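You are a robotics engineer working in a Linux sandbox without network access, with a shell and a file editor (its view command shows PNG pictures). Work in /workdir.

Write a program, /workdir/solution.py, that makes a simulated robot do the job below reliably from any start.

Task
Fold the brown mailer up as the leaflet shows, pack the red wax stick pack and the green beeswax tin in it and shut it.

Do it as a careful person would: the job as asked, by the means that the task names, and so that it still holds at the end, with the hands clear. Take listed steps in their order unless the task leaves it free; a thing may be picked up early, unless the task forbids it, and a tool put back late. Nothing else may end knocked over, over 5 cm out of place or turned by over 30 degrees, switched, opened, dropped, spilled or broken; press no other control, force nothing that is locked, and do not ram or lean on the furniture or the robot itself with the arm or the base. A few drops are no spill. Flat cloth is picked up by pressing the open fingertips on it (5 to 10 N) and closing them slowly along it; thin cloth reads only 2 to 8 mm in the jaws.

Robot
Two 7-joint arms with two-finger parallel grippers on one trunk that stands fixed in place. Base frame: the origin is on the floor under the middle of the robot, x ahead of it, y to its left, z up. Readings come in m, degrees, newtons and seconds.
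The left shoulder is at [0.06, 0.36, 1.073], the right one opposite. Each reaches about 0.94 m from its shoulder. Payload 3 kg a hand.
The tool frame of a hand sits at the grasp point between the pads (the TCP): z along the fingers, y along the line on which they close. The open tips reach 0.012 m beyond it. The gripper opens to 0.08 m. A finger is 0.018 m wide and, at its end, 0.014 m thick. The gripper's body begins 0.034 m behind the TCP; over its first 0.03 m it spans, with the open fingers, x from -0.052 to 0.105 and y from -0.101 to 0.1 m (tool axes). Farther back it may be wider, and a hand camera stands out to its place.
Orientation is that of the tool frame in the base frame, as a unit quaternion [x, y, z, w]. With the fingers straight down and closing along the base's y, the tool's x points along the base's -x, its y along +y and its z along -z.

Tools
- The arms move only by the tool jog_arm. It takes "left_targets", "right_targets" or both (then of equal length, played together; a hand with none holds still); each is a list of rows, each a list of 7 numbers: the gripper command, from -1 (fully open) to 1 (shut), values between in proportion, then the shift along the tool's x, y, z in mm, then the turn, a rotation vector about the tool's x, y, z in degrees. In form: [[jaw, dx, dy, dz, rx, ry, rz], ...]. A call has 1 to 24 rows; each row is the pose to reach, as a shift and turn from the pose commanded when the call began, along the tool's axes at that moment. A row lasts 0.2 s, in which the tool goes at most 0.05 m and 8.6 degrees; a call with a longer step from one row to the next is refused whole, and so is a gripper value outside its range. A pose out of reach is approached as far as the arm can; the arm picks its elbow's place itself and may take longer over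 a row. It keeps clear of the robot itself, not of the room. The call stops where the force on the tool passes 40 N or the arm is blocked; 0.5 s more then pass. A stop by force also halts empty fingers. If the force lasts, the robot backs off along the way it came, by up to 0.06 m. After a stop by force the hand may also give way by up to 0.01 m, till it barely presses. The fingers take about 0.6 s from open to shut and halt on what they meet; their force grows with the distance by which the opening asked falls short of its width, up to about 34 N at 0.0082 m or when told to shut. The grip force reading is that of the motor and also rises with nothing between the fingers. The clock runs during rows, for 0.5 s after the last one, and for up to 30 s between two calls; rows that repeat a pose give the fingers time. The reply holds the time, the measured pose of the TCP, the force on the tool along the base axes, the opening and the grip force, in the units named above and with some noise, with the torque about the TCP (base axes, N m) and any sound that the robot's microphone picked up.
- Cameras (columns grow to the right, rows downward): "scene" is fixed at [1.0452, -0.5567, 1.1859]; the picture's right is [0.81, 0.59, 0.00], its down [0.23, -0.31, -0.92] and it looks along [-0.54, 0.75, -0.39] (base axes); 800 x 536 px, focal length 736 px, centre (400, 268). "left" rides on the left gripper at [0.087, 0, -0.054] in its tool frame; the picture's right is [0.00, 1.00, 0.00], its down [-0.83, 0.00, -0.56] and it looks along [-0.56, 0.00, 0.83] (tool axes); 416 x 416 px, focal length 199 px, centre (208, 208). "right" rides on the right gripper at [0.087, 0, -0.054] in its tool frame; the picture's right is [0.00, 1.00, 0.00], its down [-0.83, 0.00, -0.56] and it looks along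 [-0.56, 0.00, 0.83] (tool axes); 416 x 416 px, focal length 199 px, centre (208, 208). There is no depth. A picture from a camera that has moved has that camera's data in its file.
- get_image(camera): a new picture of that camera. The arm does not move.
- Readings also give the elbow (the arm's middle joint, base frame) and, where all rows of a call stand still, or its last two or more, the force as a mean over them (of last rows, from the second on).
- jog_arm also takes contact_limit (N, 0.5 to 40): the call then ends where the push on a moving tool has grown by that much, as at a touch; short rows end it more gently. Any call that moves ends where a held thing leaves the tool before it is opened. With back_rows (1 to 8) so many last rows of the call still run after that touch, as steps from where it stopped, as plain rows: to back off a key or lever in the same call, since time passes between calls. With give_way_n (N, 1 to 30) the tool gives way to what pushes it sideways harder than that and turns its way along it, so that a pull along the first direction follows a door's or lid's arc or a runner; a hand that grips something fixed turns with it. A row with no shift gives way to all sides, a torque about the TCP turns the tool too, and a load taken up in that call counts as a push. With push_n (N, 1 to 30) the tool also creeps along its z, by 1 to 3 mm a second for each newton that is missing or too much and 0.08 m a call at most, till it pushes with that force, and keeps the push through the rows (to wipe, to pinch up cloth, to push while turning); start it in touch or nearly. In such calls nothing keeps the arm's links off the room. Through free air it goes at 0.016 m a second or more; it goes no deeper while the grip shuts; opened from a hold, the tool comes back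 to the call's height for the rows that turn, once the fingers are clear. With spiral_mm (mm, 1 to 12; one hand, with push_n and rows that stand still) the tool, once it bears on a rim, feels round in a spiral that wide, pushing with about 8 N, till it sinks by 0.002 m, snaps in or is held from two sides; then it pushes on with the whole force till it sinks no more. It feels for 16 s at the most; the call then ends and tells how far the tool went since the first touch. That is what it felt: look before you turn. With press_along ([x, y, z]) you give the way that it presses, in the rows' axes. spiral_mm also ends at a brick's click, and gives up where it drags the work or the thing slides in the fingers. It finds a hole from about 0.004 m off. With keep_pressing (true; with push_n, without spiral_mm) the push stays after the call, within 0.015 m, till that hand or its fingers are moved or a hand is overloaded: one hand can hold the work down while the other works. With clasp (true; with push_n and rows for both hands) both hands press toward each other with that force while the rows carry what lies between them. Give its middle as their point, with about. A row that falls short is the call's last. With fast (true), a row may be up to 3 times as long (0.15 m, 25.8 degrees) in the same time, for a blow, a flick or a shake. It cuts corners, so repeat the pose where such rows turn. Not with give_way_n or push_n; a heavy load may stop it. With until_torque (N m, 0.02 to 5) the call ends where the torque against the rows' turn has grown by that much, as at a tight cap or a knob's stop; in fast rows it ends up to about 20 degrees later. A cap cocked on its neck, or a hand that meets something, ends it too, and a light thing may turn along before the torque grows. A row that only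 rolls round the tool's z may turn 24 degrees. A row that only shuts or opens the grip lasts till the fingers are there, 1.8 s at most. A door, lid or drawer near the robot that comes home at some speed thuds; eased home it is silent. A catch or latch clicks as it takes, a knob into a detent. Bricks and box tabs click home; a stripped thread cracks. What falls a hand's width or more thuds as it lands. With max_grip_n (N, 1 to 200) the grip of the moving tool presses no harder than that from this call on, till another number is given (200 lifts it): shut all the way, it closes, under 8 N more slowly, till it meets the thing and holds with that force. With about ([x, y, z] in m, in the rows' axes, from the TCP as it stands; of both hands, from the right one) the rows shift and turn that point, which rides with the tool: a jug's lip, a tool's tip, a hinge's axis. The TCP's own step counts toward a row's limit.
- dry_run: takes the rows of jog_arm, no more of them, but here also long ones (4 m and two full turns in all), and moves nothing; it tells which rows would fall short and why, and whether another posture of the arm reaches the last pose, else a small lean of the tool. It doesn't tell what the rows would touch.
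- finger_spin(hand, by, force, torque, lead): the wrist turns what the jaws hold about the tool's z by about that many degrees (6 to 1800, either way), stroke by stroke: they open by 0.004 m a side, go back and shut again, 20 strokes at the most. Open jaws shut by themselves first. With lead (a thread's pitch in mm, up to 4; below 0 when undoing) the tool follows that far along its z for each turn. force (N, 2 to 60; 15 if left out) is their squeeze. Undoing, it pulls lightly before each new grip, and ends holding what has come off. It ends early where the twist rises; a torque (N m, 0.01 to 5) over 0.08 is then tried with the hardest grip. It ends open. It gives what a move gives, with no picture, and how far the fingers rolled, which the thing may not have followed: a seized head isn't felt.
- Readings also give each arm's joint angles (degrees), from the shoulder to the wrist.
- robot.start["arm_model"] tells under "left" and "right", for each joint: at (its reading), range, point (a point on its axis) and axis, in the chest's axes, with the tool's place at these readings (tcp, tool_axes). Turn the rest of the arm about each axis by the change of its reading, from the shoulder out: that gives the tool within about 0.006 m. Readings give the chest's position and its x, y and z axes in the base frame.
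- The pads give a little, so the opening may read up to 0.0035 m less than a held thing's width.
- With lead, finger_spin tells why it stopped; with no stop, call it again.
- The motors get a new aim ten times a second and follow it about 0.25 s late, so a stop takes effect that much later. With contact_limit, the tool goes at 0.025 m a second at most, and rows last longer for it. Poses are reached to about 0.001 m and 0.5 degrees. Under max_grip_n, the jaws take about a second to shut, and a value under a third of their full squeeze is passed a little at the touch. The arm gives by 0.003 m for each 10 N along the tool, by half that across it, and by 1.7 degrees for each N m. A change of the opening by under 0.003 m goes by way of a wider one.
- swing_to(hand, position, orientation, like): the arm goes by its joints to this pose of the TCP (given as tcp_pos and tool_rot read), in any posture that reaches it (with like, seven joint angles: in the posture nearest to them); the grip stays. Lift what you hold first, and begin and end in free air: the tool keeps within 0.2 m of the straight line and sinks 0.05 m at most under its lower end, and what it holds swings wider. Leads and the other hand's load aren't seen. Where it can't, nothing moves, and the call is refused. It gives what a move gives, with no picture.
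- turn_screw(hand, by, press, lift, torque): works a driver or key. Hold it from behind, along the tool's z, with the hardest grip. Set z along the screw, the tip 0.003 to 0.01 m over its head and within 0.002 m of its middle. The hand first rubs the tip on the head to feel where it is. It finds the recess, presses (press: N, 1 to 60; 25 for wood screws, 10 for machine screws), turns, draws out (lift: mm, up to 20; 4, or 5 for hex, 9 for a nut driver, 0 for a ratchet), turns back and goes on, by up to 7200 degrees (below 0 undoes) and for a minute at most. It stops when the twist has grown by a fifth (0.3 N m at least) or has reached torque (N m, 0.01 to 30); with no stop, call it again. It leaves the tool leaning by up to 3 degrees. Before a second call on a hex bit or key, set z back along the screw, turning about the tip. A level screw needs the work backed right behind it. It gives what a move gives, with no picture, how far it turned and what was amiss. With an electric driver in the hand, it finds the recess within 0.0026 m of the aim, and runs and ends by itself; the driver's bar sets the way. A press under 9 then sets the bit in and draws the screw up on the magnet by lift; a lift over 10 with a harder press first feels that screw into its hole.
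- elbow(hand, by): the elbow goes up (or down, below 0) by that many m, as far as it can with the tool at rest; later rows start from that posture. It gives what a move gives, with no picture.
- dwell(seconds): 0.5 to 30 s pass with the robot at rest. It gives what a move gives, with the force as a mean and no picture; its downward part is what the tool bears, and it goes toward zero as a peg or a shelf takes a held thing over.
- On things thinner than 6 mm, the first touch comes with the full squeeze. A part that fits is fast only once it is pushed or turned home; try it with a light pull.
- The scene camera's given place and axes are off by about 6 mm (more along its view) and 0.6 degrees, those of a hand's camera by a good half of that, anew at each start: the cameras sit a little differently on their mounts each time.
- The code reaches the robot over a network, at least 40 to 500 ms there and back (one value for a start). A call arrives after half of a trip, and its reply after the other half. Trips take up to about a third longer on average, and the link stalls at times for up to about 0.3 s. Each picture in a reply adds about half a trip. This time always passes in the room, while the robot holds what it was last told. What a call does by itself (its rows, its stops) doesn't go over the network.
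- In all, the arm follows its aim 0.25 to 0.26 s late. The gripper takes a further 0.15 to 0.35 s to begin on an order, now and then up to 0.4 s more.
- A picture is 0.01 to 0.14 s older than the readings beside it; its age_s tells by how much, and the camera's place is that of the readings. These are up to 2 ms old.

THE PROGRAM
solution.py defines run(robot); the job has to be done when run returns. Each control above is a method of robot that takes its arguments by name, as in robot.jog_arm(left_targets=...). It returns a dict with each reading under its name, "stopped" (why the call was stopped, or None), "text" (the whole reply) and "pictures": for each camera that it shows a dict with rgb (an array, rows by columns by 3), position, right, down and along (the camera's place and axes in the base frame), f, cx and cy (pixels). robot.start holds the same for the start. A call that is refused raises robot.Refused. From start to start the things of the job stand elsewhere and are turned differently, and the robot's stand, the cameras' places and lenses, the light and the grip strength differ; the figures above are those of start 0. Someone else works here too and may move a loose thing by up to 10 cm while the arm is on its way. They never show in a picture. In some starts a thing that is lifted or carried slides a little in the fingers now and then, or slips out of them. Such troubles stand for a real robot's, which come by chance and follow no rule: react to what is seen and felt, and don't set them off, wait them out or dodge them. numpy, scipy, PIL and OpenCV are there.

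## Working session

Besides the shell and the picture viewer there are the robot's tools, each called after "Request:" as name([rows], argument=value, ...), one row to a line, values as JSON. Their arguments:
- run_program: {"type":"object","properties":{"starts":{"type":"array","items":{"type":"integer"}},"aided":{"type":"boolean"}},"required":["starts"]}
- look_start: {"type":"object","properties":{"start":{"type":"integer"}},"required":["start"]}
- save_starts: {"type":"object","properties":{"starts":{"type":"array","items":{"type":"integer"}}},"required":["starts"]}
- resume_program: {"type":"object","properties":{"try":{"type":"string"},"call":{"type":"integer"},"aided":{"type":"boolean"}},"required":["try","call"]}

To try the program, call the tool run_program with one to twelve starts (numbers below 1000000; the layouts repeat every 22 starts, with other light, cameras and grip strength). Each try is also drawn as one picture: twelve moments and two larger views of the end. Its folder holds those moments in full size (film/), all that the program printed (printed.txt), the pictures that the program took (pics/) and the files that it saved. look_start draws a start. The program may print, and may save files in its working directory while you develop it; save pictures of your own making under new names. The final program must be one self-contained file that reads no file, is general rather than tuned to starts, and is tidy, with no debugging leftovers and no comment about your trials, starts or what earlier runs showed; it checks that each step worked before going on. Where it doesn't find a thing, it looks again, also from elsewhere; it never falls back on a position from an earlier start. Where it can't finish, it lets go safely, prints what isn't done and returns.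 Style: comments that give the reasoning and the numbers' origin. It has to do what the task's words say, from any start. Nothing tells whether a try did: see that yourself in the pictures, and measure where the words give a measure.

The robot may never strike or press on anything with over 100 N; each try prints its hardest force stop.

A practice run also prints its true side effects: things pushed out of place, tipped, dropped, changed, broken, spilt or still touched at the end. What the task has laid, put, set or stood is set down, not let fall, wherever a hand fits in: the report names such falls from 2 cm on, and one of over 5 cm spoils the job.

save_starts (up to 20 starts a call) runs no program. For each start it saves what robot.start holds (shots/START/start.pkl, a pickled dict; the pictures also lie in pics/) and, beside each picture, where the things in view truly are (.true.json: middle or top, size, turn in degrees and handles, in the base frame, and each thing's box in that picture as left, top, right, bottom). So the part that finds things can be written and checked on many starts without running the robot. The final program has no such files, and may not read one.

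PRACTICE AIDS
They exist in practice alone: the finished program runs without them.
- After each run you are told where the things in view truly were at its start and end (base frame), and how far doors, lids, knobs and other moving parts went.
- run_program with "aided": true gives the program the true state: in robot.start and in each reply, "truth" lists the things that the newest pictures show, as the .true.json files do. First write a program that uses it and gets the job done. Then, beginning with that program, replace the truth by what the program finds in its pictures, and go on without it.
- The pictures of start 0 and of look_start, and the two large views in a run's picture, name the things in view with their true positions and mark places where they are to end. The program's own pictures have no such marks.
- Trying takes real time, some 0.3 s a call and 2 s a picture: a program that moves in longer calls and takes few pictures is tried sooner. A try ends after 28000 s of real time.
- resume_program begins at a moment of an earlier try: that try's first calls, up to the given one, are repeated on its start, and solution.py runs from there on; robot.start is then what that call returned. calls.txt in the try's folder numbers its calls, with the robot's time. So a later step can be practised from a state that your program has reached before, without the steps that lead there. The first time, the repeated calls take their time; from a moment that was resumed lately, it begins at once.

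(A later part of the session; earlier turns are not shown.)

```bash
cd /workdir; cat src/h_job.py
```

```text
from g_track import *  #DEV


# ---------------------------------------------------------------------------------------------
# The job
# ---------------------------------------------------------------------------------------------

class Moved(Amiss):
    """The thing is no longer where the step was planned for."""


def glance(g):
    views = [g.view(name) for name in g.cameras]
    g.record('glance')  #DEV
    return views


def look_round(g, thing, expect={}):
    """Look for a thing from above, with the hands turned this way and that."""
    views = []
    for azimuth in (65, 135, 100):
        if go(g, stations(g, azimuth)):
            views += glance(g)
            if track(g, thing, views, expect, within=450):
                return
    raise Stop(f'{thing.name} is nowhere to be seen')


def observe(g, thing, expect={}):
    """Find a thing again, and see whether the others on the table are still in their places."""
    views = glance(g)
    if not track(g, thing, views, expect):
        look_round(g, thing, expect)
    for t in (g.box, *g.goods):
        if t not in (thing, g.held) and t['z'] == 0:
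            track(g, t, views, sure=True)


def perform(g, thing, step, ways, avoid=(), near=(), arrived=None, ample=AMPLE, least=-3):
    """Do a step on a thing in the first of its ways whose margin is ample, else in the best; gives that way.

    The step gets the thing's pose, which is corrected by a last look once the hands are there."""
    M = thing.pose
    blocks = [b for t in avoid for b in t.blocks()]

    def look_again():
        views = glance(g)
        # If it fails to show twice running, and was found in between, it is only hidden by the hands.
        missed_before, thing.missed = thing.missed, not track(g, thing, views)
        if thing.missed and not missed_before or (gap(M, thing.pose) > A([15, 6])).any():
            raise Moved(f'{thing.name} is not where it was')
        for good in avoid:
            place = good.pose
            if good is not g.box and track(g, good, views, sure=True) and gap(place, good.pose)[0] > 15:
                raise Moved(f'{good.name} is not where it was')
        M[:] = thing.pose
        if arrived:
            arrived(views)

    def options():
        poor = []
        for way in ways:
            if len(poor) == 16:
                break
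            ghost = Ghost(g, step, M, *way)
            swept = ghost.swept()
            if block_gap(g.fixed, swept) > 0 and block_gap(blocks, swept) > g.berth * (thing is g.box):
                found = plans(g, ghost, [*blocks, *near])
                option = found[0][0], [joints for margin, joints in found if margin > min(found[0][0] - 5, 8)], way
                if option[0] >= ample:
                    yield option
                elif option[0] > least:
                    poor.append(option)
        yield from sorted(poor, key=lambda o: -o[0])

    for margin, g.postures, way in options():
        g.begin(step, M, margin, way)  #DEV
        g.arrived = look_again
        try:
            step(g, M, *way)
            return way
        except Blocked:
            continue
        finally:
            g.arrived = None
    raise Blocked(f'{thing.name} is out of reach')


def go(g, ways):
    """Take the hands to the first set of poses that is within reach and clear."""
    for poses in ways:
        ghost = Ghost(g, lambda ghost: ghost.enter(poses))
        g.postures = [joints for margin, joints in plans(g, ghost) if margin > 8]
        if g.postures and block_gap(g.fixed, ghost.swept()) > 25:
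            try:
                g.enter(poses)
                return True
            except Blocked:
                continue
    return False


def retreat(g):
    """Let go of the card and draw both hands back and up out of whatever they touch."""
    for h in HANDS:
        g.cmd[h] = g.cmd[h] if max(gap(g.cmd[h], g.pose(h))) < 20 else g.pose(h)
    low = [h for h in HANDS if g.pose(h)[2, 3] < TABLE + 235]
    for h in sorted(low, key=lambda h: np.linalg.norm(g.force(h))):
        try:
            F = g.force(h)
            g.nudge(h, F / 2.5 + F / max(np.linalg.norm(F), 2) * 4, step=3)
            if g.held is None and g.open[h] < 50 and g.width(h) > 2:  # springy card between the fingers would come along
                g.move({h: g.cmd[h]}, opening=80, hold=3, max_grip_n=200)
            g.nudge(h, -25 * g.cmd[h][:3, 2], step=6)
            g.nudge(h, (0, 0, max(20, TABLE + 150 - g.cmd[h][2, 3])), step=20)
        except Amiss:
            continue


def stations(g, azimuth):
    """Pairs of poses from which both hand cameras see the table, turned outward by about azimuth."""
    centre = apply(g.box.pose, (0, 60, 0)) * (1, .5, 1)
    for back, turn in itertools.product((0, 60, 120, 180), (0, -15, 15)):
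        way = {h: A([-cd(azimuth + turn), s * sd(azimuth + turn), 0]) for h, s in zip(HANDS, (1, -1))}
        yield {h: T(centre + (-back, 190 * np.sign(d[1]), 250) + (70 * d[0], 0, 0), axes(DOWN, d)) for h, d in way.items()}


def survey(g):
    """Find everything. Seen from hands that are turned differently, the flat blank also calibrates the cameras."""
    views = [g.view(name, picture) for name, picture in g.robot.start['pictures'].items()]
    locate_all(g, views)
    for azimuth in (65, 135):
        if go(g, stations(g, azimuth)):
            views += glance(g)
    locate_all(g, views)
    for thing in (g.box, *g.goods):
        if not track(g, thing, views):
            look_round(g, thing)


def moves_to(g, here, place, shape):
    """The step that moves a mailer of this shape, and its ways. They bulge as far as it takes to swing the card past the leaflet."""
    outline = outline_balls(shape)
    bow = max((-d * g.table[:3, 1] for d in (0, 15, 30, 45, 60)),
              key=lambda bow: min(12, *(block_gap(g.fixed, carried(course(here, place, bow, t), outline)) for t in np.linspace(.1, .9, 9))))
    if shape.get('front', 0) < 40:
        turns = sorted(itertools.product((270, 180, 0, 90), repeat=2), key=lambda t: (t[0] != 270) + (t[1] != 270))
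        best = 1 if wrap(yaw_of(place) - yaw_of(here)) < 0 else -1  # these corners turn it by the flaps' long edges
        return slide_blank, [(place, bow, h, t, sense) for t in turns for sense in (best, -best) for h in HANDS]
    if shape.get(('outer', -1), 0) < 80:
        return drag_by_front, [(place, bow, h, m, shape['front']) for h in HANDS[::-1] for m in (1, -1)]
    return drag_by_side, [(place, bow, h, m) for h, m in ANY_SIDE if shape.get(('outer', m), 0) >= 80]


def differs(a, b):
    return (gap(a, b) > A([14, 4])).any()


def low_ones(balls):
    """The spheres that would touch a good on the table."""
    return balls[balls[:, 2] - balls[:, 3] < TABLE + 26]


def ground_crossed(g, here, place, shape, start=0):
    """Spheres round all that passes low over the table while the mailer is moved."""
    outline = outline_balls(shape, 3)
    if not differs(here, place):
        return low_ones(carried(here, outline))
    step, (way, *_) = moves_to(g, here, place, shape)
    balls = [carried(course(here, *way[:2], t), outline) for t in np.linspace(start, 1, 12)]
    return low_ones(np.vstack([*balls, Ghost(g, step, here, *way).swept()]))


def ground_needed(g, stage, here, shape):
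    """The same for bringing the mailer to a stage and folding it there. The goods are packed before the last."""
    zones = [carried(stage.place, fold.zone(g, fold.way)[0]) for fold in stage.folds if stage is not g.stages[-1]]
    return low_ones(np.vstack([ground_crossed(g, here, stage.place, shape), *zones]))


def turns_for(good):
    """The turns about a good at which a hand can grip it."""
    return (0, 180) if good.colour == 'red' else range(0, 360, 45)


def reaches(h, p, lean=0):
    """Whether a hand gets to a place on the table: 775 from its shoulder if it points down, less a margin."""
    return np.linalg.norm(p[..., :2] - (60, 360 if h == 'left' else -360), axis=-1) < 755 + 240 * sd(lean)


def grips(good, *places, leans=(0, LEAN)):
    """The hands, turns and leans with which a good may be gripped at all of these places."""
    for lean, h in itertools.product(leans, HANDS if places[-1][1, 3] > 0 else HANDS[::-1]):
        for turn in turns_for(good):
            outward_by = [(M[:3, :3] @ (cd(turn), sd(turn), 0))[:2] @ unit(M[:2, 3] - (60, 360 if h == 'left' else -360)) for M in places]
            if all(reaches(h, M[:3, 3], lean * k) for M, k in zip(places, outward_by)) and (not lean or min(outward_by) > 0):
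                yield h, turn, lean


def rim_of(good, spacing=25):
    points = np.vstack([rim(good.outline, spacing)[0], good.outline])
    return np.c_[points, np.zeros(len(points))]


def gaps_to(balls, more=None):
    """A function that tells how far points on the table are from the spheres, seen from above, or from more."""
    plan = np.ones((600, 600), np.uint8)  # 3 mm cells, from x = -300 and y = -900 on
    for x, y, _, r in balls:
        cv2.circle(plan, (round(y / 3) + 300, round(x / 3) + 100), round(r / 3), 0, -1)
    field = 3 * np.minimum(cv2.distanceTransform(plan, cv2.DIST_L2, 5), 600)
    return lambda p: np.minimum(map_coordinates(field, (p[..., 0] / 3 + 100, p[..., 1] / 3 + 300), order=1, mode='nearest'),
                                more(p) if more else np.inf)


def box_blocks(g, B):
    """Blocks round the mailer as it is folded now, if it stood at B."""
    return [(B @ inv(g.box.pose) @ F, half) for F, half in g.box.blocks()]


def can_fetch(g, good, M, blocks, leans=(0,)):
    """Whether a hand gets at a good that lies at M among these blocks."""
    ghosts = (Ghost(g, grip, M, good, h, turn, offset_on(good, lean), lean) for h, turn, lean in grips(good, M, leans=leans))
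    return any(block_gap(g.fixed + blocks, ghost.swept()) > 3 and plans(g, ghost, blocks)[0][0] > 8 for ghost in ghosts)


def open_box(B):
    return upright_lid(B) + [(B @ T((0, 0, 32)), A([90, 53, 32]))]


def carry_height(g, good, mate, spot):
    """A good may slip, so it is carried low; it may also sag in the fingers, so it passes things by 25 mm."""
    path = np.c_[np.linspace(good.pose[:3, 3], spot, 20), np.full(20, np.linalg.norm(good.outline, axis=1).max())]
    if g.box['front'] > 10 and block_gap(g.box.blocks()[1:], path + (0, 0, 60, 0)) < 15:
        return 88
    return 43 if block_gap(mate.blocks(), path) < 15 else 30 if block_gap(g.box.blocks(), path) < 15 else 16


def ways_aside(g, good, mate, needed, later, choosy):
    """Ways to carry a good to places off the ground needed now, those that stay free longest first."""
    yaws = good['yaw'] + np.arange(-90, 90, 15) if good.colour == 'red' else good['yaw'] + A([0, 45, -45])
    spots = apply(g.table, grid(*(np.arange(-h, h, 8) for h in TABLE_HALF)).reshape(-1, 3))
    spots = spots[np.any([reaches(h, spots, 0 if choosy else 20) & reaches(h, good.pose[:3, 3], LEAN) for h in HANDS], 0)]
    rims = spots[:, None, None] + A([rim_of(good) @ rot_z(yaw).T for yaw in yaws])
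    edge = (TABLE_HALF - np.abs(apply(inv(g.table), rims)[..., :2])).min((2, 3))
    beside = gaps_to(np.c_[apply(mate.pose, rim_of(mate)), np.full(len(rim_of(mate)), 15)])
    now, then, apart = (gaps(rims).min(2) for gaps in (needed, later, beside))
    behind = A([block_gap(g.fixed, A([*p, 45])) for p in up(np.eye(4), 40)[:3, 3] + spots])[:, None]
    merit = np.minimum(now, 20) + 4 * np.minimum(then, 14) + np.minimum(apart, 25) + 1.5 * np.minimum(edge, 30) \
        + np.minimum(behind, 40) / 2 - np.linalg.norm(spots - good.pose[:3, 3], axis=1)[:, None] / 15 - np.abs(yaws - good['yaw']) / 20
    if choosy:  # behind the standing lid it is hard to get at
        x, y, _ = apply(inv(g.stages[-1].place), spots).T
        merit -= 30 * ((np.abs(x) < 190) & (y > 40))[:, None]
    merit[(now < g.berth + 6) | (apart < 3) | (edge < 12) | (behind < 5)] = -np.inf
    for _ in range(30 if merit.size else 0):
        i, j = np.unravel_index(merit.argmax(), merit.shape)
        if merit[i, j] == -np.inf:
            break
        g.aside = f'   aside {good.colour} now {now[i, j]:.0f} then {then[i, j]:.0f} apart {apart[i, j]:.0f} edge {edge[i, j]:.0f}'  #DEV
        there = on_table(*spots[i, :2], yaws[j])
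        useless = choosy and not can_fetch(g, good, there, open_box(g.stages[-1].place))
        alike = np.abs(yaws - yaws[j]) < (100 if useless and good.colour == 'green' else 25)
        merit[np.ix_(np.linalg.norm(spots - spots[i], axis=1) < 30 + 10 * useless, alike)] = -np.inf
        if useless:
            continue
        height = carry_height(g, good, mate, spots[i])
        for way in grips(good, good.pose, there):
            yield there, good, *way, height


def move_box(g, place):
    perform(g, g.box, *moves_to(g, g.box.pose, place, g.box.shape), [t for t in g.goods if t['z'] == 0])
    g.box.put_at(place)
    observe(g, g.box)


def on_ground(g, gaps, good):
    return good['z'] == 0 and gaps(apply(good.pose, rim_of(good, 10))).min() < g.berth + 2.5


def shift_box(g, places):
    """Move the mailer to the first of these places that it gets to as the goods lie."""
    here = g.box.pose
    for B in places:
        ground = gaps_to(ground_crossed(g, here, B, g.box.shape, .2))
        if not any(on_ground(g, ground, t) for t in g.goods):
            with contextlib.suppress(Blocked):
                return move_box(g, B)
    raise Blocked('the mailer cannot be moved')


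def places_off(g, good, leans):
    """Places for the mailer that leave room to grip a good which now lies too near it."""
    here, outline = g.box.pose, outline_balls(g.box.shape)
    for far, way, turn in itertools.product((40, 80, 120, 160), range(0, 360, 30), (0, 20, -20)):
        B = T((far * cd(way), far * sd(way), 0)) @ here @ T(R=rot_z(turn))
        if inside_table(g, apply(B, grid((-88, 88), (-51, 51)))) > 15 and block_gap(g.fixed, carried(B, outline)) > 15 \
                and can_fetch(g, good, good.pose, open_box(B) if len(g.stages) == 1 else box_blocks(g, B), leans):
            yield B


def places_on_way(g):
    """Places for the mailer on its way to that of the stage, the farthest first."""
    here = g.box.pose
    _, ((place, bow, *_), *_) = moves_to(g, here, g.stages[0].place, g.box.shape)
    return [B for share in (.8, .65, .5, .35, .2) for B in [course(here, place, bow, share)] if differs(here, B)]


def carry_off(g, good, needed, choosy):
    """Set a good down off the ground that is needed now; if choosy, where it can be fetched for packing."""
    mate, = (t for t in g.goods if t is not good)
    later = [ground_needed(g, b, a.place, b.shape) for a, b in zip(g.stages, g.stages[1:])]
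    later = gaps_to(np.vstack([np.empty((0, 4)), *later]), needed)
    try:
        perform(g, good, set_aside, ways_aside(g, good, mate, needed, later, choosy), (mate, g.box))
    except Blocked:
        return False
    g.note(g.aside)  #DEV
    observe(g, good)
    return True


def put_aside(g, good, needed):
    mate, = (t for t in g.goods if t is not good)
    if not can_fetch(g, good, good.pose, g.box.blocks(), (0, LEAN)):
        return shift_box(g, places_off(g, good, (0, LEAN)))
    if not can_fetch(g, good, good.pose, g.box.blocks() + mate.blocks(), (0, LEAN)):
        good, mate = mate, good
        needed = gaps_to(np.c_[mate.pose[None, :3, 3], 90], needed)
    if carry_off(g, good, needed, True):
        return
    if len(g.stages) == 1:  # it has to be packed from where it lies, so the mailer makes room
        if not can_fetch(g, good, good.pose, open_box(g.box.pose)):
            shift_box(g, places_off(g, good, (0,)))
        g.stages[0].place = g.box.pose
    elif not carry_off(g, good, needed, False):
        shift_box(g, places_on_way(g))  # some ground comes free behind it


def set_down(g):
    """Lower the good that is held till it meets something, and let go."""
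    h = g.grasp[0]
    with contextlib.suppress(Amiss):
        g.nudge(h, (0, 0, TABLE + GRIP_HEIGHT - g.cmd[h][2, 3]), step=5, contact_limit=6)
    release(g, h, g.held.width + 10)


def recover(g, trouble, keep=False):
    """Get the hands clear after a trouble. A good that is still held is set down, unless it is to be kept."""
    print('Trouble:', trouble)
    g.note('TROUBLE', trouble)  #DEV
    if g.held:
        g.dwell(1)  # empty fingers close
        if g.width(g.grasp[0]) < g.held.width - 8:
            out_of_hand(g)
        elif not keep:
            set_down(g)
    if not isinstance(trouble, (Moved, Blocked)):
        retreat(g)
    elif isinstance(trouble, Blocked):
        go(g, [REST])


def prepare(g):
    """Bring the mailer to the place of the stage that is due, with the goods out of the way."""
    plan_places(g)
    stage = g.stages[0]
    for attempt in range(10):
        needed = gaps_to(ground_needed(g, stage, g.box.pose, g.box.shape))
        in_way = [t for t in g.goods if on_ground(g, needed, t)]
        if stage is g.stages[-1] and not in_way:
            in_way = [t for t in g.goods if t['z'] == 0 and not can_fetch(g, t, t.pose, open_box(stage.place))]
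        # A hand has to lean to reach a far good, which it can't once the lid stands in between.
        far = [t for t in g.goods if not any(reaches(h, t.pose[:3, 3]) for h in HANDS)]
        try:
            if in_way:
                put_aside(g, in_way[attempt % len(in_way)], needed)
            elif differs(g.box.pose, stage.place) and g.box['tilt'] < 10:
                try:
                    move_box(g, stage.place)
                except Blocked:
                    if attempt == 0:
                        raise
                    shift_box(g, places_on_way(g))  # no one posture of the arms lasts the whole way
            elif not any(carry_off(g, good, needed, True) for good in far):
                return
        except Amiss as trouble:
            recover(g, trouble)
            for thing in (g.box, *in_way, *far):
                observe(g, thing)
    raise Stop('there is no room to work on the mailer')


def is_made(g, fold):
    return all(g.box[k] >= a for k, a in fold.least.items()) and g.box['tilt'] + g.box['back'] >= .6 * fold.leaves.get('tilt', -90)


def check_fold(g, fold, clicked):
    """Look at what a fold has left, and tell whether that will do."""
    expect = fold.leaves
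    if fold.step is roll_side:
        # Pictures can hardly tell a latched wall from one that stands half open, but the tab clicks.
        m = fold.way[1]
        if clicked:
            g.box.latch(m)
            g.box.put_at(g.box.pose @ T((-15 * m, 0, 0)))  # the pinch has drawn the wall to the hand's middle
        expect = {} if clicked else {('outer', m): 88, ('top', m): 48, ('inner', m): 104}
    before = dict(g.box.state)
    observe(g, g.box, expect)
    if not is_made(g, fold) and fold.step is not roll_side:
        g.box.state.update({k: before.get(k, 0) for k in expect})
        look_round(g, g.box, expect)
    g.st('after', fold.name)  #DEV
    return is_made(g, fold)


def make_fold(g, fold):
    clicks, g.failures = g.clicks, 0
    for _ in range(7):
        ways = sorted(fold.ways, key=lambda way: way != fold.way)
        try:
            perform(g, g.box, fold.step, ways, [t for t in g.goods if t['z'] == 0], fold.near(g.box.pose))
            trusted = True
        except Amiss as trouble:
            recover(g, trouble)
            if isinstance(trouble, (Moved, Blocked)):
                observe(g, g.box)
                g.stages[0].place = None
                prepare(g)
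                continue
            # A crease that wasn't bent right over can look nearly done, so these are simply made again.
            trusted = fold.step not in (crease_back, crease_front, fold_ear, square_walls, fold_wing, shut_lid) or g.failures > 3
        if check_fold(g, fold, g.clicks > clicks) and trusted:
            return
        g.failures += 1
        g.not_done(fold)  #DEV
    raise Stop(f'{fold.name} would not fold')


def is_packed(g, good):
    x, y, _ = apply(inv(g.box.pose), good.pose[:3, 3])
    return abs(x) < 60 and abs(y) < 28


def ways_to_box(g, good, mate, hands):
    """Ways to fetch a good: with little turning, and lifted as near to the mailer as can be."""
    B = g.box.pose
    here = apply(inv(B), good.pose[:3, 3])
    side = np.sign(here[0])
    vias = [p for p in A([(170, -40, 0), (130, -130, 0), (240, -10, 0)]) * (side, 1, 1) if inside_table(g, apply(B, p)) > 30]
    vias = sorted([*vias, here], key=lambda p: np.linalg.norm(p - here) + 2 * np.linalg.norm(p))
    turns = sorted(turns_for(good), key=lambda turn: abs(wrap(good['yaw'] + turn - yaw_of(B) + 90)))[:3]
    for h, via, turn in itertools.product(hands, vias, turns):
        yield good, h, turn, B, via[:2], carry_height(g, good, mate, apply(B, via))


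def pack(g, good):
    mate, = (t for t in g.goods if t is not good)
    for _ in range(7):
        try:
            if g.held is None:
                good.state['z'] = CARD * is_packed(g, good)
                observe(g, good)
                good.state['z'] = CARD * is_packed(g, good)
                if is_packed(g, good):
                    return
                hands = sorted(HANDS, key=lambda h: (h == 'left') != (good['y'] > -60))
                hands = [h for h in hands if margin_of(g, upright_lid(g.box.pose), lay_in, g.box.pose, good, h, [0]) > 5]
                try:
                    perform(g, good, fetch, ways_to_box(g, good, mate, hands), (mate, g.box), ample=12, least=5)
                except Blocked:  # the arm will have to change its posture on the way
                    perform(g, good, pick_up, [(good, h, t) for h in hands for t in turns_for(good)], (mate, g.box))
            shift = [0]
            perform(g, g.box, lay_in, [(good, g.grasp[0], shift)], near=upright_lid(g.box.pose),
                    arrived=lambda views: shift.insert(0, slid(g, views)))
        except Amiss as trouble:
            recover(g, trouble, keep=True)
            observe(g, g.box)
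            if g.held is None:
                observe(g, good)
                if not is_packed(g, good):
                    prepare(g)
    raise Stop(f'{good.name} could not be packed')


def do_job(g):
    survey(g)
    while g.stages:
        stage = g.stages[0]
        prepare(g)
        while stage is g.stages[-1] and g.to_pack:
            pack(g, g.to_pack[0])
            g.to_pack.pop(0)
            stage.place = None
            prepare(g)
        while stage.folds:
            if g.ends_before(stage.folds[0]): return  #DEV
            make_fold(g, stage.folds[0])
            stage.strike_off()
        g.stages.pop(0)


def run(robot):
    g = Rig(robot)
    g.stages, g.to_pack = make_stages(), list(g.goods)
    try:
        do_job(g)
        go(g, [REST])
    except Exception as trouble:  # whatever it is, the hands have to end empty and clear
        g.failed(trouble)  #DEV
        todo = [f'folding {fold.name}' for stage in g.stages for fold in stage.folds] + [f'packing {good.name}' for good in g.to_pack]
        if todo:
            print(f'Stopped: {trouble}. Not done:', ', '.join(dict.fromkeys(todo)))
        with contextlib.suppress(Amiss, robot.Refused):
            if g.held:
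                set_down(g)
            retreat(g)
```

```bash
cd /workdir; cat src/d_robot.py
```

```text
from c_sight import *  #DEV


# ---------------------------------------------------------------------------------------------
# The robot
# ---------------------------------------------------------------------------------------------

TIP = T((0, 0, 12))  # the fingertips' end, from the TCP
SHOULDER = {'left': A([60, 360, 1073]), 'right': A([60, -360, 1073])}
DOWN = A([0., 0., -1.])
# Rows of Arm.balls: 6 fingers, 14 gripper body, then its box, camera, stalk and grip, the wrist, the links.
OWN_CAMERA, LINKS = [21, 22], 23
# The forked forearm as spheres: mm to the side of the wrist, mm back from it, radius.
FOREARM = A([(0, 0, 52), (40, 0, 52), (80, 0, 50), (85, 60, 40), (70, 120, 40), (30, 180, 52), (0, 240, 60), (0, 310, 60)])
# A resting hand waits in front of its shoulder, with its camera on the table's middle.
REST = {h: T((405, 345 * s, 1010), axes(DOWN, (-cd(55), s * sd(55), 0))) for h, s in zip(HANDS, (1, -1))}


def with_rest(poses):
    """Add the hands without work. One rests higher and farther out while the other works on its side."""
    def rest(h, s):
        crowded = other(h) in poses and s * poses[other(h)][1, 3] > 130
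        return T((10, 150 * s, 100)) @ REST[h] if crowded else REST[h]

    return {h: poses[h] if h in poses else rest(h, s) for h, s in zip(HANDS, (1, -1))}


@functools.cache
def hand_balls(opening, side):
    """Spheres that cover a hand and its wrist, in the frame of its fingertips."""
    balls = [(0, s * (opening / 2 + y), -d, r) for s in (-1, 1) for y, d, r in ((7, 9, 9), (9, 23, 10), (13, 37, 13))]
    balls += [(0, y, -d, r) for y in np.linspace(-77, 77, 7) for d, r in ((68, 23), (96, 28))]
    balls += [(-36, 0, -76, 22), (88, 0, -82, 22), (55, 0, -100, 16), (0, 68 * side, -145, 24)]
    balls += [(0, 0, -d, 46) for d in (150, 185, 220, 256)]
    return A(balls, float)


class Arm:
    """Kinematics of one arm, from the model that the robot gives at the start. q may be a stack of joint sets."""

    def __init__(self, start, hand):
        model = start['arm_model'][hand]
        chest = T(A(start['chest position']) * 1000, A(start['chest axes']).T)
        self.side = 1 if hand == 'left' else -1
        self.at, self.range = A(model['at']), A(model['range'])
        self.range[3, 1] = 163  # bent further, the forearm comes too near the upper arm
        self.tool = chest @ T(A(model['tcp']) * 1000, axes(model['tool_axes'][2], model['tool_axes'][0])) @ TIP
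        axis, point = unit(A(model['axis']) @ chest[:3, :3].T), apply(chest, A(model['point']) * 1000)
        self.lines = np.stack([np.c_[axis, np.zeros(7)], np.c_[point, np.ones(7)]], -1)
        self.twist = A([T(np.cross(p, a), np.cross(np.eye(3), a)) for a, p in zip(axis, point)])
        self.twist[:, 3, 3] = 0

    def forward(self, q):
        """The hand's pose, and each joint's axis and a point on it."""
        d = np.radians(q - self.at)[..., None, None]
        F = np.eye(4) + np.sin(d) * self.twist + (1 - np.cos(d)) * (self.twist @ self.twist)
        for i in range(1, 7):
            F[..., i, :, :] = F[..., i - 1, :, :] @ F[..., i, :, :]
        placed = F[..., :3, :] @ self.lines
        return F[..., 6, :, :] @ self.tool, placed[..., 0], placed[..., 1]

    def jacobian(self, M, axis, point):
        return np.concatenate([cross(axis, M[..., None, :3, 3] - point) / 1000, .3 * axis], -1)

    def inverse(self, q, goal):
        """The joints near q that reach goal, and the miss in mm (a radian counts as 300)."""
        for _ in range(7):
            M, axis, point = self.forward(q)
            D = goal[..., :3, :3] @ M[..., :3, :3].swapaxes(-1, -2)
            turn = D[..., [2, 0, 1], [1, 2, 0]] - D[..., [1, 2, 0], [2, 0, 1]]
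            miss = np.concatenate([(goal - M)[..., :3, 3] / 1000, .15 * turn], -1)
            if np.abs(miss).max() < 3e-4:
                break
            J = self.jacobian(M, axis, point)
            dq = np.degrees(J @ np.linalg.solve(J.swapaxes(-1, -2) @ J + 1e-4 * np.eye(6), miss[..., None]))[..., 0]
            q = np.clip(q + dq / np.maximum(1, np.abs(dq).max(-1, keepdims=True) / 15), *self.range.T)
        return q, np.linalg.norm(miss, axis=-1) * 1000

    def follow(self, q, goal):
        """The joints after a straight move to goal, and the worst miss on the way."""
        M, worst = self.forward(q)[0], 0
        n = int(max(gap(M, goal) / A([50, 12]))) + 1
        for k in range(n):
            q, miss = self.inverse(q, lerp(M, goal, (k + 1) / n))
            worst = max(worst, miss)
        return q, worst

    def elbow_out(self, q):
        """How far the elbow is swung outward about the line from the shoulder to the wrist."""
        point = self.forward(q)[2]
        line, elbow = unit(point[..., 4, :] - point[..., 0, :]), point[..., 3, :] - point[..., 0, :]
        out = unit(cross(line, DOWN))
        return np.degrees(np.arctan2(self.side * (elbow * out).sum(-1), (elbow * cross(line, out)).sum(-1)))

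    def postures(self, goal):
        """Joint sets that reach goal, with the elbow swung outward by 10 to 85 degrees."""
        q = A([-25., 40, 55, 115, -30, 65, -45])  # hand down over the table, far from all limits
        q, _ = self.follow(q, T(goal[:3, 3], axes(goal[:3, 2], self.forward(q)[0][:3, 0])))
        q[6] = -45
        start, swings, q = self.forward(q)[0], A([40, 55, 25, 70, 10, 85]), np.tile(q, (6, 1))
        for _ in range(12):
            # Along the joint motion that leaves the hand at rest.
            idle = np.linalg.svd(self.jacobian(*self.forward(q)))[0][..., -1]
            now = self.elbow_out(q)
            rate = (self.elbow_out(q + .1 * idle) - now) / .1
            q, _ = self.inverse(np.clip(q + idle * np.clip((swings - now) / rate, -14, 14)[:, None], *self.range.T), start)
        x, y, _ = (goal[:3, 0] @ self.forward(q)[0][:, :3, :3]).T
        q[:, 6] = wrap(q[:, 6] - self.side * np.degrees(np.arctan2(y, x)) + 45) - 45
        # The shoulder reaches the same place with its second joint bent the other way.
        q = np.vstack([q, q * (1, -1, 1, 1, 1, 1, 1) - 180 * np.sign(q) * (1, 0, 1, 0, 0, 0, 0)])
        q, miss = self.inverse(q, goal)
        return q[(miss < 1) & (self.margin(q) > 3)]

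    def margin(self, q):
        return np.minimum(q - self.range[:, 0], self.range[:, 1] - q).min(-1)

    def balls(self, q, opening):
        """Spheres that cover the arm from the elbow on."""
        M, axis, point = self.forward(q)
        hand = hand_balls(opening, self.side)
        elbow, wrist, along, fork = point[..., 3:4, :], point[..., 4:5, :], axis[..., 4:5, :], -self.side * axis[..., 5:6, :]
        along = along * np.sign((along * (wrist - elbow)).sum(-1, keepdims=True))
        centres = np.concatenate([hand[:, :3] @ M[..., :3, :3].swapaxes(-1, -2) + M[..., None, :3, 3],
                                  wrist + FOREARM[:, :1] * fork - FOREARM[:, 1:2] * along,
                                  (wrist + M[..., None, :3, 3] - 219 * M[..., None, :3, 2]) / 2, elbow], -2)
        radii = np.concatenate([hand[:, 3], FOREARM[:, 2], (50, 75)])
        return np.concatenate([centres, np.broadcast_to(radii[:, None], (*centres.shape[:-1], 1))], -1)


def in_sight(camera, balls):
    """The arms' spheres that may stand in a camera's way, with more for the upper arms and the elbows' caps."""
    upper = [np.linspace((*SHOULDER[h], 80), (*balls[h][-1, :3], 115), 4) for h in HANDS]
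    return np.vstack([np.delete(balls[h], OWN_CAMERA if h == camera else [], 0) for h in HANDS] + upper)


class Rig:
    """The robot, moved by poses in the base frame, and what it knows of its surroundings."""
    real = True

    def __init__(self, robot):
        self.robot, self.last = robot, dict(robot.start)
        self.arms = {h: Arm(robot.start, h) for h in HANDS}
        self.cameras = Cameras()
        self.cmd = {h: self.pose(h) for h in HANDS}
        self.open = {h: 80 for h in HANDS}
        self.box, self.goods = Mailer('the mailer'), make_goods()
        self.held = None    # the good that a hand carries
        self.grasp = None   # that hand, and the good's pose in its frame
        self.table = None   # pose of the table top's middle
        self.fixed = []     # blocks round the leaflet and the furniture
        self.postures = []  # the joints in which the coming step may begin, best first
        self.arrived = None  # checks, before the hands touch it, that the thing is still where it was seen
        self.clicks = 0
        self.failures = 0   # of the fold in hand
        self.berth = 4      # that a folding hand gives the goods; wider once a hand has met something

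    def take(self, reply):
        self.last = {k: v for k, v in self.last.items() if 'mean' not in k} | reply
        self.clicks += bool(re.search('heard:.*click', reply['text']))
        return reply

    def pose(self, h):
        return T(A(self.last[h + '_tcp_pos']) * 1000, Rotation.from_quat(self.last[h + '_tool_rot']).as_matrix()) @ TIP

    def joints(self, h):
        return A(self.last[h + '_joint angles'])

    def width(self, h):
        return self.last[h + '_gripper_width'] * 1000

    def force(self, h):
        return A(self.last.get(h + '_mean force', self.last[h + '_ft_force']))

    def balls(self, h):
        return self.arms[h].balls(self.joints(h), self.width(h))

    def dwell(self, seconds):
        self.take(self.robot.dwell(seconds=seconds))

    def view(self, name, picture=None):
        picture = picture or self.take(self.robot.get_image(camera=name))['pictures'][name]
        return View(self.cameras[name], picture, in_sight(name, {h: self.balls(h) for h in HANDS}))

    def jog(self, rows, **options):
        """One call of jog_arm through these poses; gives why it stopped early, if it did."""
        for h, poses in rows.items():
            jaw = float(np.clip(1 - self.open[h] / 40, -1, 1))
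            steps = [TIP @ inv(self.cmd[h]) @ M @ inv(TIP) for M in poses]
            options[h + '_targets'] = [[jaw, *D[:3, 3].tolist(), *Rotation.from_matrix(D[:3, :3]).as_rotvec(degrees=True).tolist()]
                                       for D in steps]
        stopped = self.take(self.robot.jog_arm(**options))['stopped']
        self.cmd.update({h: poses[-1] for h, poses in rows.items()})
        if stopped:
            # After a stop the robot counts from where the hands really are.
            both = 'passed its limit' in stopped or 'left the tool' in stopped
            self.cmd.update({h: self.pose(h) for h in (HANDS if both else rows)})
        for h in rows:
            # The arm gives by up to 0.5 mm a newton; a wider gap means that it can't follow.
            if (gap(self.cmd[h], self.pose(h)) > A([8, 3]) + np.linalg.norm(self.force(h)) * A([.5, .1])).any():
                self.st(f'held back {A(gap(self.cmd[h], self.pose(h)))} {self.joints(h)}')  #DEV
                self.cmd[h], stopped = self.pose(h), 'a hand is held back'
        return stopped

    def move(self, paths, step=40, turn=8, opening=None, hold=0, **options):
        """Take each hand through its poses, at most step mm and turn degrees a row, then hold some rows."""
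        rows = rows_of(self, paths, opening, step, turn)
        rows += [rows[-1]] * hold
        done = jolts = 0
        while done < len(rows):
            left = len(rows) - done
            batch, before = rows[done:done + (left if left <= 24 else min(24, left - 4))], dict(self.cmd)
            stopped = self.jog({h: [row[h] for row in batch] for h in paths}, **options)
            if not stopped:
                done += len(batch)
                continue
            row = re.search(r'row (\d+)', stopped)
            good = int(row[1]) - 1 if row else len(batch) - 1
            if 'passed its limit' in stopped:  # a brief jolt, as when a finger sticks and slips
                jolts += 2 if any(h + ' hand' in stopped for h in paths) else 1
            elif 'left the tool' in stopped and self.held is None:  # only card that was leaning on a finger
                good = min(good + 1, len(batch))
            else:
                raise Amiss(stopped)
            done += good
            if jolts > 3 or not self.regain(before | (batch[good - 1] if good else {})):
                raise self.obstructed()

    def obstructed(self):
        self.berth = 8
        return Amiss('a hand met something')

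    def regain(self, poses):
        """A stop takes the pressure off both hands: bring them back gently."""
        def lack():
            return max(gap(self.cmd[h], poses[h])[0] for h in HANDS)

        for _ in range(4):
            n = min(24, int(lack() / 1.5) + 2)
            stopped = self.jog({h: [lerp(self.cmd[h], poses[h], (k + 1) / n) for k in range(n)] for h in HANDS})
            if not stopped or 'left the tool' not in stopped:
                return not stopped
        return lack() < 8

    def feel_down(self, paths):
        """Come down near the table by touch: a good may have been put there since the last look."""
        try:
            self.move(paths, step=5, contact_limit=10)
        except Amiss:
            raise self.obstructed() from None

    def nudge(self, h, shift, **options):
        self.move({h: T(shift) @ self.cmd[h]}, **options)

    def settle(self, h, goal):
        """Go to goal with the height true to 0.5 mm, which friction in the joints doesn't give at once."""
        self.move({h: goal}, step=1, hold=1)
        for _ in range(3):
            high = self.pose(h)[2, 3] - goal[2, 3]
            if abs(high) < .5:
                break
            self.nudge(h, .8 * high * DOWN, step=.7, hold=1)

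    def press(self, h, newtons, way=DOWN, rate=3.5, most=5, step=.7, travel=13):
        """Creep along way until the hand pushes with that force; rate is the stiffness in N/mm."""
        gone = 0
        for _ in range(7):
            lack = newtons + self.force(h) @ way
            if lack < .15 * newtons:
                return
            if gone > travel:
                break
            gone += min(lack / rate, most)
            self.nudge(h, way * min(lack / rate, most), step=step, hold=2)
        if lack > .5 * newtons:
            raise Amiss('there was nothing to press on')

    def swing(self, h, q, goal, cuts=3):
        """Take the joints straight to q. The robot lets a swing sink by 50 and stray by 200, so a wide one is cut up."""
        qs = np.linspace(self.joints(h), q, 9)
        poses = self.arms[h].forward(qs)[0]
        p = poses[:, :3, 3]
        if not cuts or (p[:, 2].min() > p[[0, -1], 2].min() - 30 and np.linalg.norm(p - np.linspace(p[0], p[-1], 9), axis=1).max() < 150):
            try:
                reply = self.take(self.robot.swing_to(hand=h, position=(apply(goal, -TIP[:3, 3]) / 1000).tolist(), like=q.tolist(),
                                                      orientation=Rotation.from_matrix(goal[:3, :3]).as_quat().tolist()))
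            except self.robot.Refused:
                self.note('  swing refused', qs[0], q)  #DEV
                if not cuts:
                    raise Blocked('the robot finds no way there') from None
            else:
                self.cmd[h] = goal if max(gap(goal, self.pose(h))) < 5 else self.pose(h)
                if reply['stopped']:
                    raise Amiss(reply['stopped'])
                return
        self.swing(h, qs[4], poses[4], cuts - 1)
        self.swing(h, q, goal, cuts - 1)

    def room(self, balls):
        """Gap to the table top, the leaflet and the furniture."""
        return min((balls[..., 2] - balls[..., 3]).min() - TABLE, block_gap(self.fixed, balls))

    def route(self, h, goal, q_goal, others):
        """The lowest way up, across and down that is clear.

        Gives its clearance, the poses above its start and its goal, and the joints at the latter."""
        arm = self.arms[h]
        things = [b for t in (self.box, *self.goods) if t is not self.held for b in t.blocks()]

        def clear(qs):
            balls = arm.balls(A(qs), self.open[h])
            return A([self.room(balls), block_gap(things, balls), clearance(balls, others)])

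        def ladder(q, M):
            rungs, least = [(0, q, M)], np.minimum(clear([q]), 30)
            for k, z in enumerate((70, 140, 210, 280)):
                for back in (0, 60):
                    above = T((-back * (k + 1) / 2, 0, z)) @ M
                    p, miss = arm.follow(q, above)
                    if miss < 1 and arm.margin(p) > 3 and (clear(np.linspace(q, p, 5)[1:]) > least - 3).all():
                        rungs.append((z + back, p, above))
                        break
            return rungs

        best = -np.inf,
        ways = itertools.product(ladder(self.joints(h), self.cmd[h]), ladder(q_goal, goal))
        for a, b in sorted(ways, key=lambda way: way[0][0] + way[1][0]):
            least = clear(np.linspace(a[1], b[1], 15)).min()
            if least > best[0] + 2:
                best = least, a[2], b[2], b[1]
            if least > 35:
                break
        return best

    def enter(self, poses):
        """Bring the hands, one after the other, to where a step begins; a hand without work rests."""
        poses, known = with_rest(poses), {}

        def routes_to(joints, order):
            at = {h: self.joints(h) for h in HANDS}
            for h in order:
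                if np.abs(joints[h] - at[h]).max() > 1:
                    key = h, *joints[h], *at[other(h)]
                    if key not in known:
                        others = self.arms[other(h)].balls(at[other(h)], self.open[other(h)])
                        known[key] = self.route(h, poses[h], joints[h], others)
                        if np.abs(joints[other(h)] - at[other(h)]).max() > 1:  # the other arm may still stand at the goal
                            apart = clearance(self.arms[h].balls(joints[h], self.open[h]), others)
                            known[key] = min(known[key][0], apart - 5), *known[key][1:]
                    at[h] = joints[h]
                    yield h, *known[key]

        best, routes = -np.inf, []
        for joints, order in itertools.product(self.postures[:12], (HANDS, HANDS[::-1])):
            way = list(routes_to(joints, order))
            least = min([r[1] for r in way], default=99)
            if least > best + 3:
                best, routes = least, way
            if best > 20:
                break
        self.note('  routes', [(h, round(d), round(a[2, 3] - self.cmd[h][2, 3]), round(b[2, 3] - poses[h][2, 3])) for h, d, a, b, q in routes])  #DEV
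        if best < 0:
            raise Blocked('the way there is not free')
        for h, _, start, end, q in routes:
            if start is not self.cmd[h]:
                self.move({h: start})
            self.swing(h, q, end)
            if self.cmd[h] is not poses[h]:
                self.move({h: poses[h]})
        self.look()

    def look(self):
        if self.arrived:
            self.arrived()


class Blocked(Amiss):
    """The arms can't get from where they are to where the step begins."""


def rows_of(g, paths, opening, step, turn):
    """Cut the hands' paths into rows that they go through together, and note the opening asked."""
    paths = {h: [path] if isinstance(path, np.ndarray) else path for h, path in paths.items()}
    if opening is not None:
        g.open.update(opening if isinstance(opening, dict) else dict.fromkeys(paths, opening))
    at, rows = g.cmd, []
    for i in range(max(map(len, paths.values()))):
        to = {h: path[min(i, len(path) - 1)] for h, path in paths.items()}
        n = max(1, int(np.ceil(max(max(gap(at[h], to[h]) / A([step, turn])) for h in to) - 1e-6)))
        rows += [{h: lerp(at[h], to[h], (k + 1) / n) for h in to} for k in range(n)]
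        at = to
    return rows


# ---------------------------------------------------------------------------------------------
# Rehearsal: every step is first run without the robot, to choose hands, postures and the place
# ---------------------------------------------------------------------------------------------

class Ghost:
    """Stands in for the Rig in a step, and only notes where the hands go and where they press down."""
    real = False

    def __init__(self, g, step, *args):
        self.cmd, self.open, self.failures = dict(g.cmd), dict(g.open), 0
        self.working, self.first, self.track, self.pressed = [], {}, [], []
        step(self, *args)

    def enter(self, poses):
        self.working, self.first = list(poses), with_rest(poses)
        self.cmd.update(self.first)
        self.track.append((dict(self.cmd), dict(self.open)))

    def move(self, paths, opening=None, **_):
        for row in rows_of(self, paths, opening, 50, 15):
            self.cmd.update(row)
            if max(max(gap(row[h], self.track[-1][0][h]) / A([15, 5])) for h in row) > 1 or self.open != self.track[-1][1]:
                self.track.append((dict(self.cmd), dict(self.open)))

    feel_down = move

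    def settle(self, h, goal):
        self.move({h: goal})

    def press(self, h, newtons, way=DOWN, *_, **__):
        if way is DOWN:
            self.pressed += [apply(self.cmd[h], (0, s * (self.open[h] / 2 + 7), 0)) for s in (-1, 1)]

    def nudge(self, *_, **__):
        pass

    def dwell(self, seconds):
        pass

    def look(self):
        pass

    def st(self, *_):  #DEV
        pass  #DEV

    fault = st  #DEV

    def swept(self):
        """Spheres that cover all that the hands pass through."""
        balls = np.vstack([carried(cmd[h], hand_balls(opening[h], 1 if h == 'left' else -1))
                           for cmd, opening in self.track for h in self.working])
        return balls[np.unique(np.round(balls / (8, 8, 8, 1)), axis=0, return_index=True)[1]]


def tracks(g, h, ghost, near):
    """For each posture in which the hand can begin a step: its margin, its joints, its spheres throughout.

    The margin is the least of: twice the degrees left to a joint's limit, the degrees by which the
    fastest joint stays under 70 between two poses, and the mm between the links and the room or
    the blocks in `near`."""
    arm = g.arms[h]
    direct, miss = arm.follow(g.joints(h), ghost.first[h])
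    firsts = [direct] if miss < 1 and gap(g.cmd[h], ghost.first[h])[1] < 50 else []
    if h in ghost.working or not firsts:
        firsts += list(arm.postures(ghost.first[h]))
    if not firsts:
        return []
    q, at, margin, balls = A(firsts), None, np.full(len(firsts), 50.), []
    for cmd, opening in ghost.track:
        if cmd[h] is not at:
            at, before, alive = cmd[h], q.copy(), margin > -15
            if not alive.any():
                return []
            q[alive], miss = arm.inverse(q[alive], at)
            margin[alive] = np.min([margin[alive], 2 * arm.margin(q[alive]) - 4 * (h in ghost.working) - miss, 70 - np.abs(q - before)[alive].max(1)], 0)
            now = arm.balls(q, opening[h])
        balls.append(now)
    return [(min(least, g.room(b[:, LINKS:]) - 5, block_gap(near, b[:, LINKS:]) + 5), first, b)
            for least, first, b in zip(margin, firsts, np.stack(balls, 1)) if least > -15]


def plans(g, ghost, near=()):
    """Postures for a rehearsed step, best first: (their least margin, the joints of each arm)."""
    found = []
    for left, right in itertools.product(*(sorted(tracks(g, h, ghost, near), key=lambda t: -min(t[0], 30))[:6] for h in HANDS)):
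        apart = min(clearance(left[2][:, LINKS:], right[2]), clearance(left[2], right[2][:, LINKS:])) - 10
        margins, joints = (left[0], right[0], apart), dict(zip(HANDS, (left[1], right[1])))
        effort = sum(np.abs(q - g.joints(h))[:3].max() / 40 + abs(g.arms[h].elbow_out(q) - 35) / 20 for h, q in joints.items())
        if g.held:  # a change of posture would swing the good high and wide
            effort += min(np.abs(joints[g.grasp[0]] - g.joints(g.grasp[0])).max(), 15)
        found.append((min(*margins, 22) + np.minimum(margins, 40).sum() / 10 - effort, min(margins), joints))
    return [f[1:] for f in sorted(found, key=lambda f: -f[0])] or [(-99, None)]


def margin_of(g, near, step, *args):
    return plans(g, Ghost(g, step, *args), near)[0][0]
```

```bash
cd /workdir; grep -n "^def " src/e_steps.py; diff /tmp/src_bak_095/e_steps.py src/e_steps.py; diff /tmp/src_bak_095/d_robot.py src/d_robot.py; cat dev/F; cat dev/fake.py
```

```text
8:def facing(B, p, lean=0, cam=-1, edge=0):
16:def outward(B, m, x, y, z, lean=0):
21:def from_side(B, m, x, y, z, lean=62):
26:def on_flap(B, m, x, y, z):
31:def on_wall(hinge, out, r, a):
36:def before_front(B, x, r, a, lean):
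40:def behind_back(B, r, a, lean, cam=1):
48:def bear_on(g, h, touching, newtons=24):
54:def hold_flap(g, B, h, m):
59:def brace(g, h, way):
65:def let_go(g, h, z=100):
69:def toggle(g, h, edge, way, arc, away, far=6):
99:def start_front(g, B, P):
128:def start_back(g, B, P):
155:def on_raised_flap(B, m, a, z=0):
161:def raise_back(g, B, P, m, cam):
183:def crease_back(g, B, P, m):
200:def crease_front(g, B, P, m):
221:def one_finger(B, m, end, p, lean, yaw):
227:def on_ear(B, m, end, a, lift=0):
241:def fold_ear(g, B, P, m, end):
260:def square_walls(g, B, P, m):
282:def astride(B, m, z, lean):
287:def lift_by_inner_wall(g, B, h, m):
302:def roll_side(g, B, P, m, second):
368:def latch(g, B, h, m):
401:def fold_wing(g, B, P, m):
428:def across(B, m, y, z, lean=0):
433:def on_ridge(B, m, lid, tuck, lean):
440:def shut_lid(g, B, P, m):
494:def course(B, B2, bow, t):
499:def slide_blank(g, B, B2, bow, P, turns, sense):
525:def pinch_and_drag(g, h, grasp, clear, B, B2, bow):
536:def drag_by_front(g, B, B2, bow, h, m, a):
542:def drag_by_side(g, B, B2, bow, h, m):
554:def offset_on(good, lean):
560:def over(M, turn, offset, z, lean=0):
567:def in_hand(g):
574:def out_of_hand(g):
580:def grip(g, M, good, h, turn, offset, lean=0):
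592:def check_grip(g, h):
599:def release(g, h, opening):
605:def set_aside(g, M, M2, good, h, turn, lean, height):
617:def pick_up(g, M, good, h, turn):
624:def in_box(B, good, dy, dz):
633:def over_box(B, good):
638:def fetch(g, M, good, h, turn, B, via, height):
647:def lay_in(g, B, good, h, shift):
624,625c624,625
< def lay_in(g, B, good, h, m, shift):
<     """Lay the pack from front to back on side m, or the tin beside it.
---
> def in_box(B, good, dy, dz):
>     """The hand that lays the pack from front to back on the left, or the tin beside it.
628,629c628
<     pack, so the goods are let go about 1 cm over the floor. shift makes up for where the good sits
<     in the hand."""
---
>     pack, so the goods are let go about 1 cm over the floor."""
630a630
>     return outward(B, -1, x, dy - 6, z + dz, lean)
631a632,648
> 
> def over_box(B, good):
>     """Where that hand waits for a last look, clear of the standing lid."""
>     return in_box(B, good, -10, 105)
> 
> 
> def fetch(g, M, good, h, turn, B, via, height):
>     """Carry a good low to the point via beside the mailer at B, and lift it over the wall only there."""
>     offset = offset_on(good, 0)
>     grip(g, M, good, h, turn, offset)
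>     beside = [outward(B, 1, *via, z) for z in (GRIP_HEIGHT + height, 100)]
>     g.move({h: [over(M, turn, offset, height), *beside, over_box(B, good)]}, step=25)
>     check_grip(g, h)
> 
> 
> def lay_in(g, B, good, h, shift):
>     """shift makes up for where the good sits in the hand."""
633c650
<         return outward(B, m, x, -6 + shift[0], z + dz, lean)
---
>         return in_box(B, good, shift[0], dz)
635c652
<     g.enter({h: at(110)})
---
>     g.enter({h: over_box(B, good)})
481a482,483
>         if g.held:  # a change of posture would swing the good high and wide
>             effort += min(np.abs(joints[g.grasp[0]] - g.joints(g.grasp[0])).max(), 15)
#!/bin/bash
cd /workdir/dev; export OMP_NUM_THREADS=1 OPENBLAS_NUM_THREADS=1
echo $@ | tr ' ' '\n' | timeout 570 xargs -P2 -I{} sh -c 'python3 fake.py q {} 2>&1 | grep -v "^Trouble" | uniq | tail -4' | sed -E 's/ piup2. lain2.//g; s/ [a-z]+(2[0-9]|[3-5][0-9])\b//g; s/ 1 1//; s/short 0//' | cut -c1-300
"""Kinematic stand-in for the job's planning, offline."""
import sys,os; os.chdir('/tmp'); sys.path.insert(0,'/workdir/dev')
import main,h_job,e_steps
from main import *
import tp
class F(DRig):
    def pose(s,h): return s.cmd[h] if hasattr(s,'cmd') else super().pose(h)
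    def joints(s,h): return s.q[h]
    def width(s,h): return s.held.width-1 if s.held else s.open[h] if hasattr(s,'open') else 80
    def force(s,h): return A([0,0,3.])
    def jog(s,rows,**k):
        for h,ps in rows.items():
            for M in ps:
                s.q[h],e=s.arms[h].inverse(s.q[h],M)
                if e>4: s.short=max(s.short,e)
            s.cmd[h]=ps[-1]
    def press(s,*a,**k): pass
    def dwell(s,t): pass
    def st(s,*a): pass
    def record(s,*a,**k): pass
    def checkpoint(s,n): pass
    def take(s,r): return r
    def note(s,*a):
        if verbose or 'TROUBLE' in a[0]: print(*a)
        if 'aside' in a[0]: s.out.append(a[0].split()[1][0]+'('+','.join(a[0].split()[3::2])+')')
        if 'routes' in a[0] and any(r[1]<10 for r in a[1]): s.out.append('!'+str(min(r[1] for r in a[1])))
    def begin(s,step,M,margin,way):
        s.drawn.append((step.__name__,[(t.colour,list(t.slabs().values())) for t in (s.box,*s.goods)]))
        s.out.append(''.join(w[:2] for w in step.__name__.split('_'))+f'{margin:.0f}'+('*' if step.__name__[:2] in('dr','sl') else ''))
        if verbose: print('==',step.__name__,round(margin),[a if isinstance(a,(str,int,tuple)) else A([*a[:2,3],yaw_of(a)]).round() for a in (M,*way) if isinstance(a,(str,int,tuple)) or np.shape(a)==(4,4)])
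verbose=sys.argv[1]=='v'
e_steps.latch=lambda *a:0
def track(g,thing,views,expect={},**k):
    thing.state.update(expect); return True
def latch(g,*a): g.clicks+=1
h_job.track=track; h_job.slid=lambda *a:0; h_job.glance=lambda g:[]; h_job.survey=lambda g:0; e_steps.latch=latch
if os.environ.get('WAYS'):
    w0=h_job.ways_to_box
    def w1(g,good,mate,hands):
        print(good.colour,hands,good.pose[:2,3].round(),round(good['yaw']),'box',g.box.pose[:2,3].round(),round(g.box['yaw']),'rel',apply(inv(g.box.pose),good.pose[:3,3]).round())
        for w in w0(g,good,mate,hands):
            gh=Ghost(g,fetch,good.pose,*w); sw=gh.swept(); bl=mate.blocks()+g.box.blocks()
            print('   ',w[1],w[2],w[4].round(),w[5],f'fixed {block_gap(g.fixed,sw):.0f} blocks {block_gap(bl,sw):.0f} plan {plans(g,gh,bl)[0][0]:.0f}',[round(t[0]) for t in tracks(g,w[1],gh,bl)])
            yield w
    h_job.ways_to_box=w1
for i in map(int,sys.argv[2:]):
    o=tp.setup(i); r=o.robot; r.Refused=KeyError; g=F(r); g.q={h:o.joints(h) for h in HANDS}; g.table,g.fixed,g.box,g.goods=o.table,o.fixed,o.box,o.goods; g.out=[]; g.drawn=[]; g.short=0; g.stages=make_stages(); g.lastheld=None
    if os.environ.get('DIST'):
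        rng=np.random.default_rng(int(os.environ['DIST'])*100+i); M=g.box.pose
        for _ in range(200):
            a,d=rng.uniform(0,360),rng.uniform(60,100); g.box.put_at(T((d*cd(a),d*sd(a),0))@M@T(R=rot_z(rng.uniform(-15,15)))); b=carried(g.box.pose,outline_balls({}))
            if inside_table(g,apply(g.box.pose,[(0,50,0)]))>90 and block_gap(g.fixed[:3]+[x for t in g.goods for x in t.blocks()],b)>2: break
        else: g.box.put_at(M)
        g.out.append(str(A([*(g.box.pose-M)[:2,3],g.box['x'],g.box['y'],g.box['yaw']]).round()))
    if os.environ.get('NOISE'):
        rng=np.random.default_rng(int(os.environ['NOISE'])*100+i); n=rng.normal
        g.table=T((n()*4,n()*4,0))@g.table@T(R=rot_z(n()*.8)); g.fixed=fence(T((n()*3,n()*3,0))@tp.tables[i][0]@T(R=rot_z(n()*.7)),g.table)
        t=g.goods[rng.integers(2)]; mate,=(x for x in g.goods if x is not t); M=t.pose
        for _ in range(200 if rng.random()<.7 else 0):
            a,d=rng.uniform(0,360),rng.uniform(70,100); t.put_at(T((d*cd(a),d*sd(a),0))@M@T(R=rot_z(rng.uniform(-10,10)))); b=apply(t.pose,rim_of(t,10))
            if inside_table(g,b)>8 and block_gap(g.fixed[:3]+g.box.blocks()+mate.blocks(),np.c_[b,np.zeros(len(b))])>6: g.out.append(t.colour+str((t.pose-M)[:2,3].round())); break
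        else: t.put_at(M)
    def swing(hand,position,like,orientation): g.held and hand==g.grasp[0] and g.out.append(f'SW{np.abs(g.q[hand]-like).max():.0f}z{position[2]*1000-740:.0f}'); g.q[hand]=A(like); g.cmd[hand]=g.arms[hand].forward(A(like))[0]
    r.swing_to=lambda **k: swing(**k) or {'stopped':None}; t=time.time()
    try: g.out+=[str(int(go(g,stations(g,a)))) for a in(65,135)]; g.to_pack=list(g.goods); do_job(g)
    except (Stop,Amiss) as e: g.out.append(repr(e)); g.drawn.append(('end',[(t.colour,list(t.slabs().values())) for t in (g.box,*g.goods)])); g.out.append(str([A([*s.place[:2,3],yaw_of(s.place)]).round().tolist() for s in g.stages if s.place is not None]))
    print(i,*g.out,f'short {g.short:.0f} {time.time()-t:.0f}s',flush=True)
    im=np.full((270,280,3),255,np.uint8); px=lambda p:np.round((apply(inv(g.table),p)[:,:2]*(1,-1)+(420,380))/3).astype(np.int32)
    cv2.polylines(im,[px(apply(g.table,[(a*305,b*285,0) for a,b in((1,1),(1,-1),(-1,-1),(-1,1))]))],1,(0,0,0)); cv2.polylines(im,[px(apply(tp.tables[i][0],[(-210,0,0),(210,0,0),(210,120,0),(-210,120,0)]))],1,(0,0,0))
    for k,(n,ts) in enumerate(g.drawn):
        for c,slabs in ts:
            col={'red':(0,0,255),'green':(0,160,0)}.get(c) or ((190,190,190) if k==0 else {'start_back':(255,120,0),'crease_front':(0,140,220),'fold_wing':(200,0,200),'end':(0,0,0)}.get(n))
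            for F_,o_,_ in slabs if col else []: cv2.polylines(im,[px(apply(F_,np.c_[o_,np.zeros(len(o_))]))],1,col)
    for sy in(360,-360): cv2.circle(im,tuple(px(A([[60,sy,0]]))[0].tolist()),755//3,(200,200,0))
    cv2.putText(im,str(i),(2,16),0,.6,(0,0,0),2); cv2.imwrite(f'/tmp/plan{i}.png',im)
```

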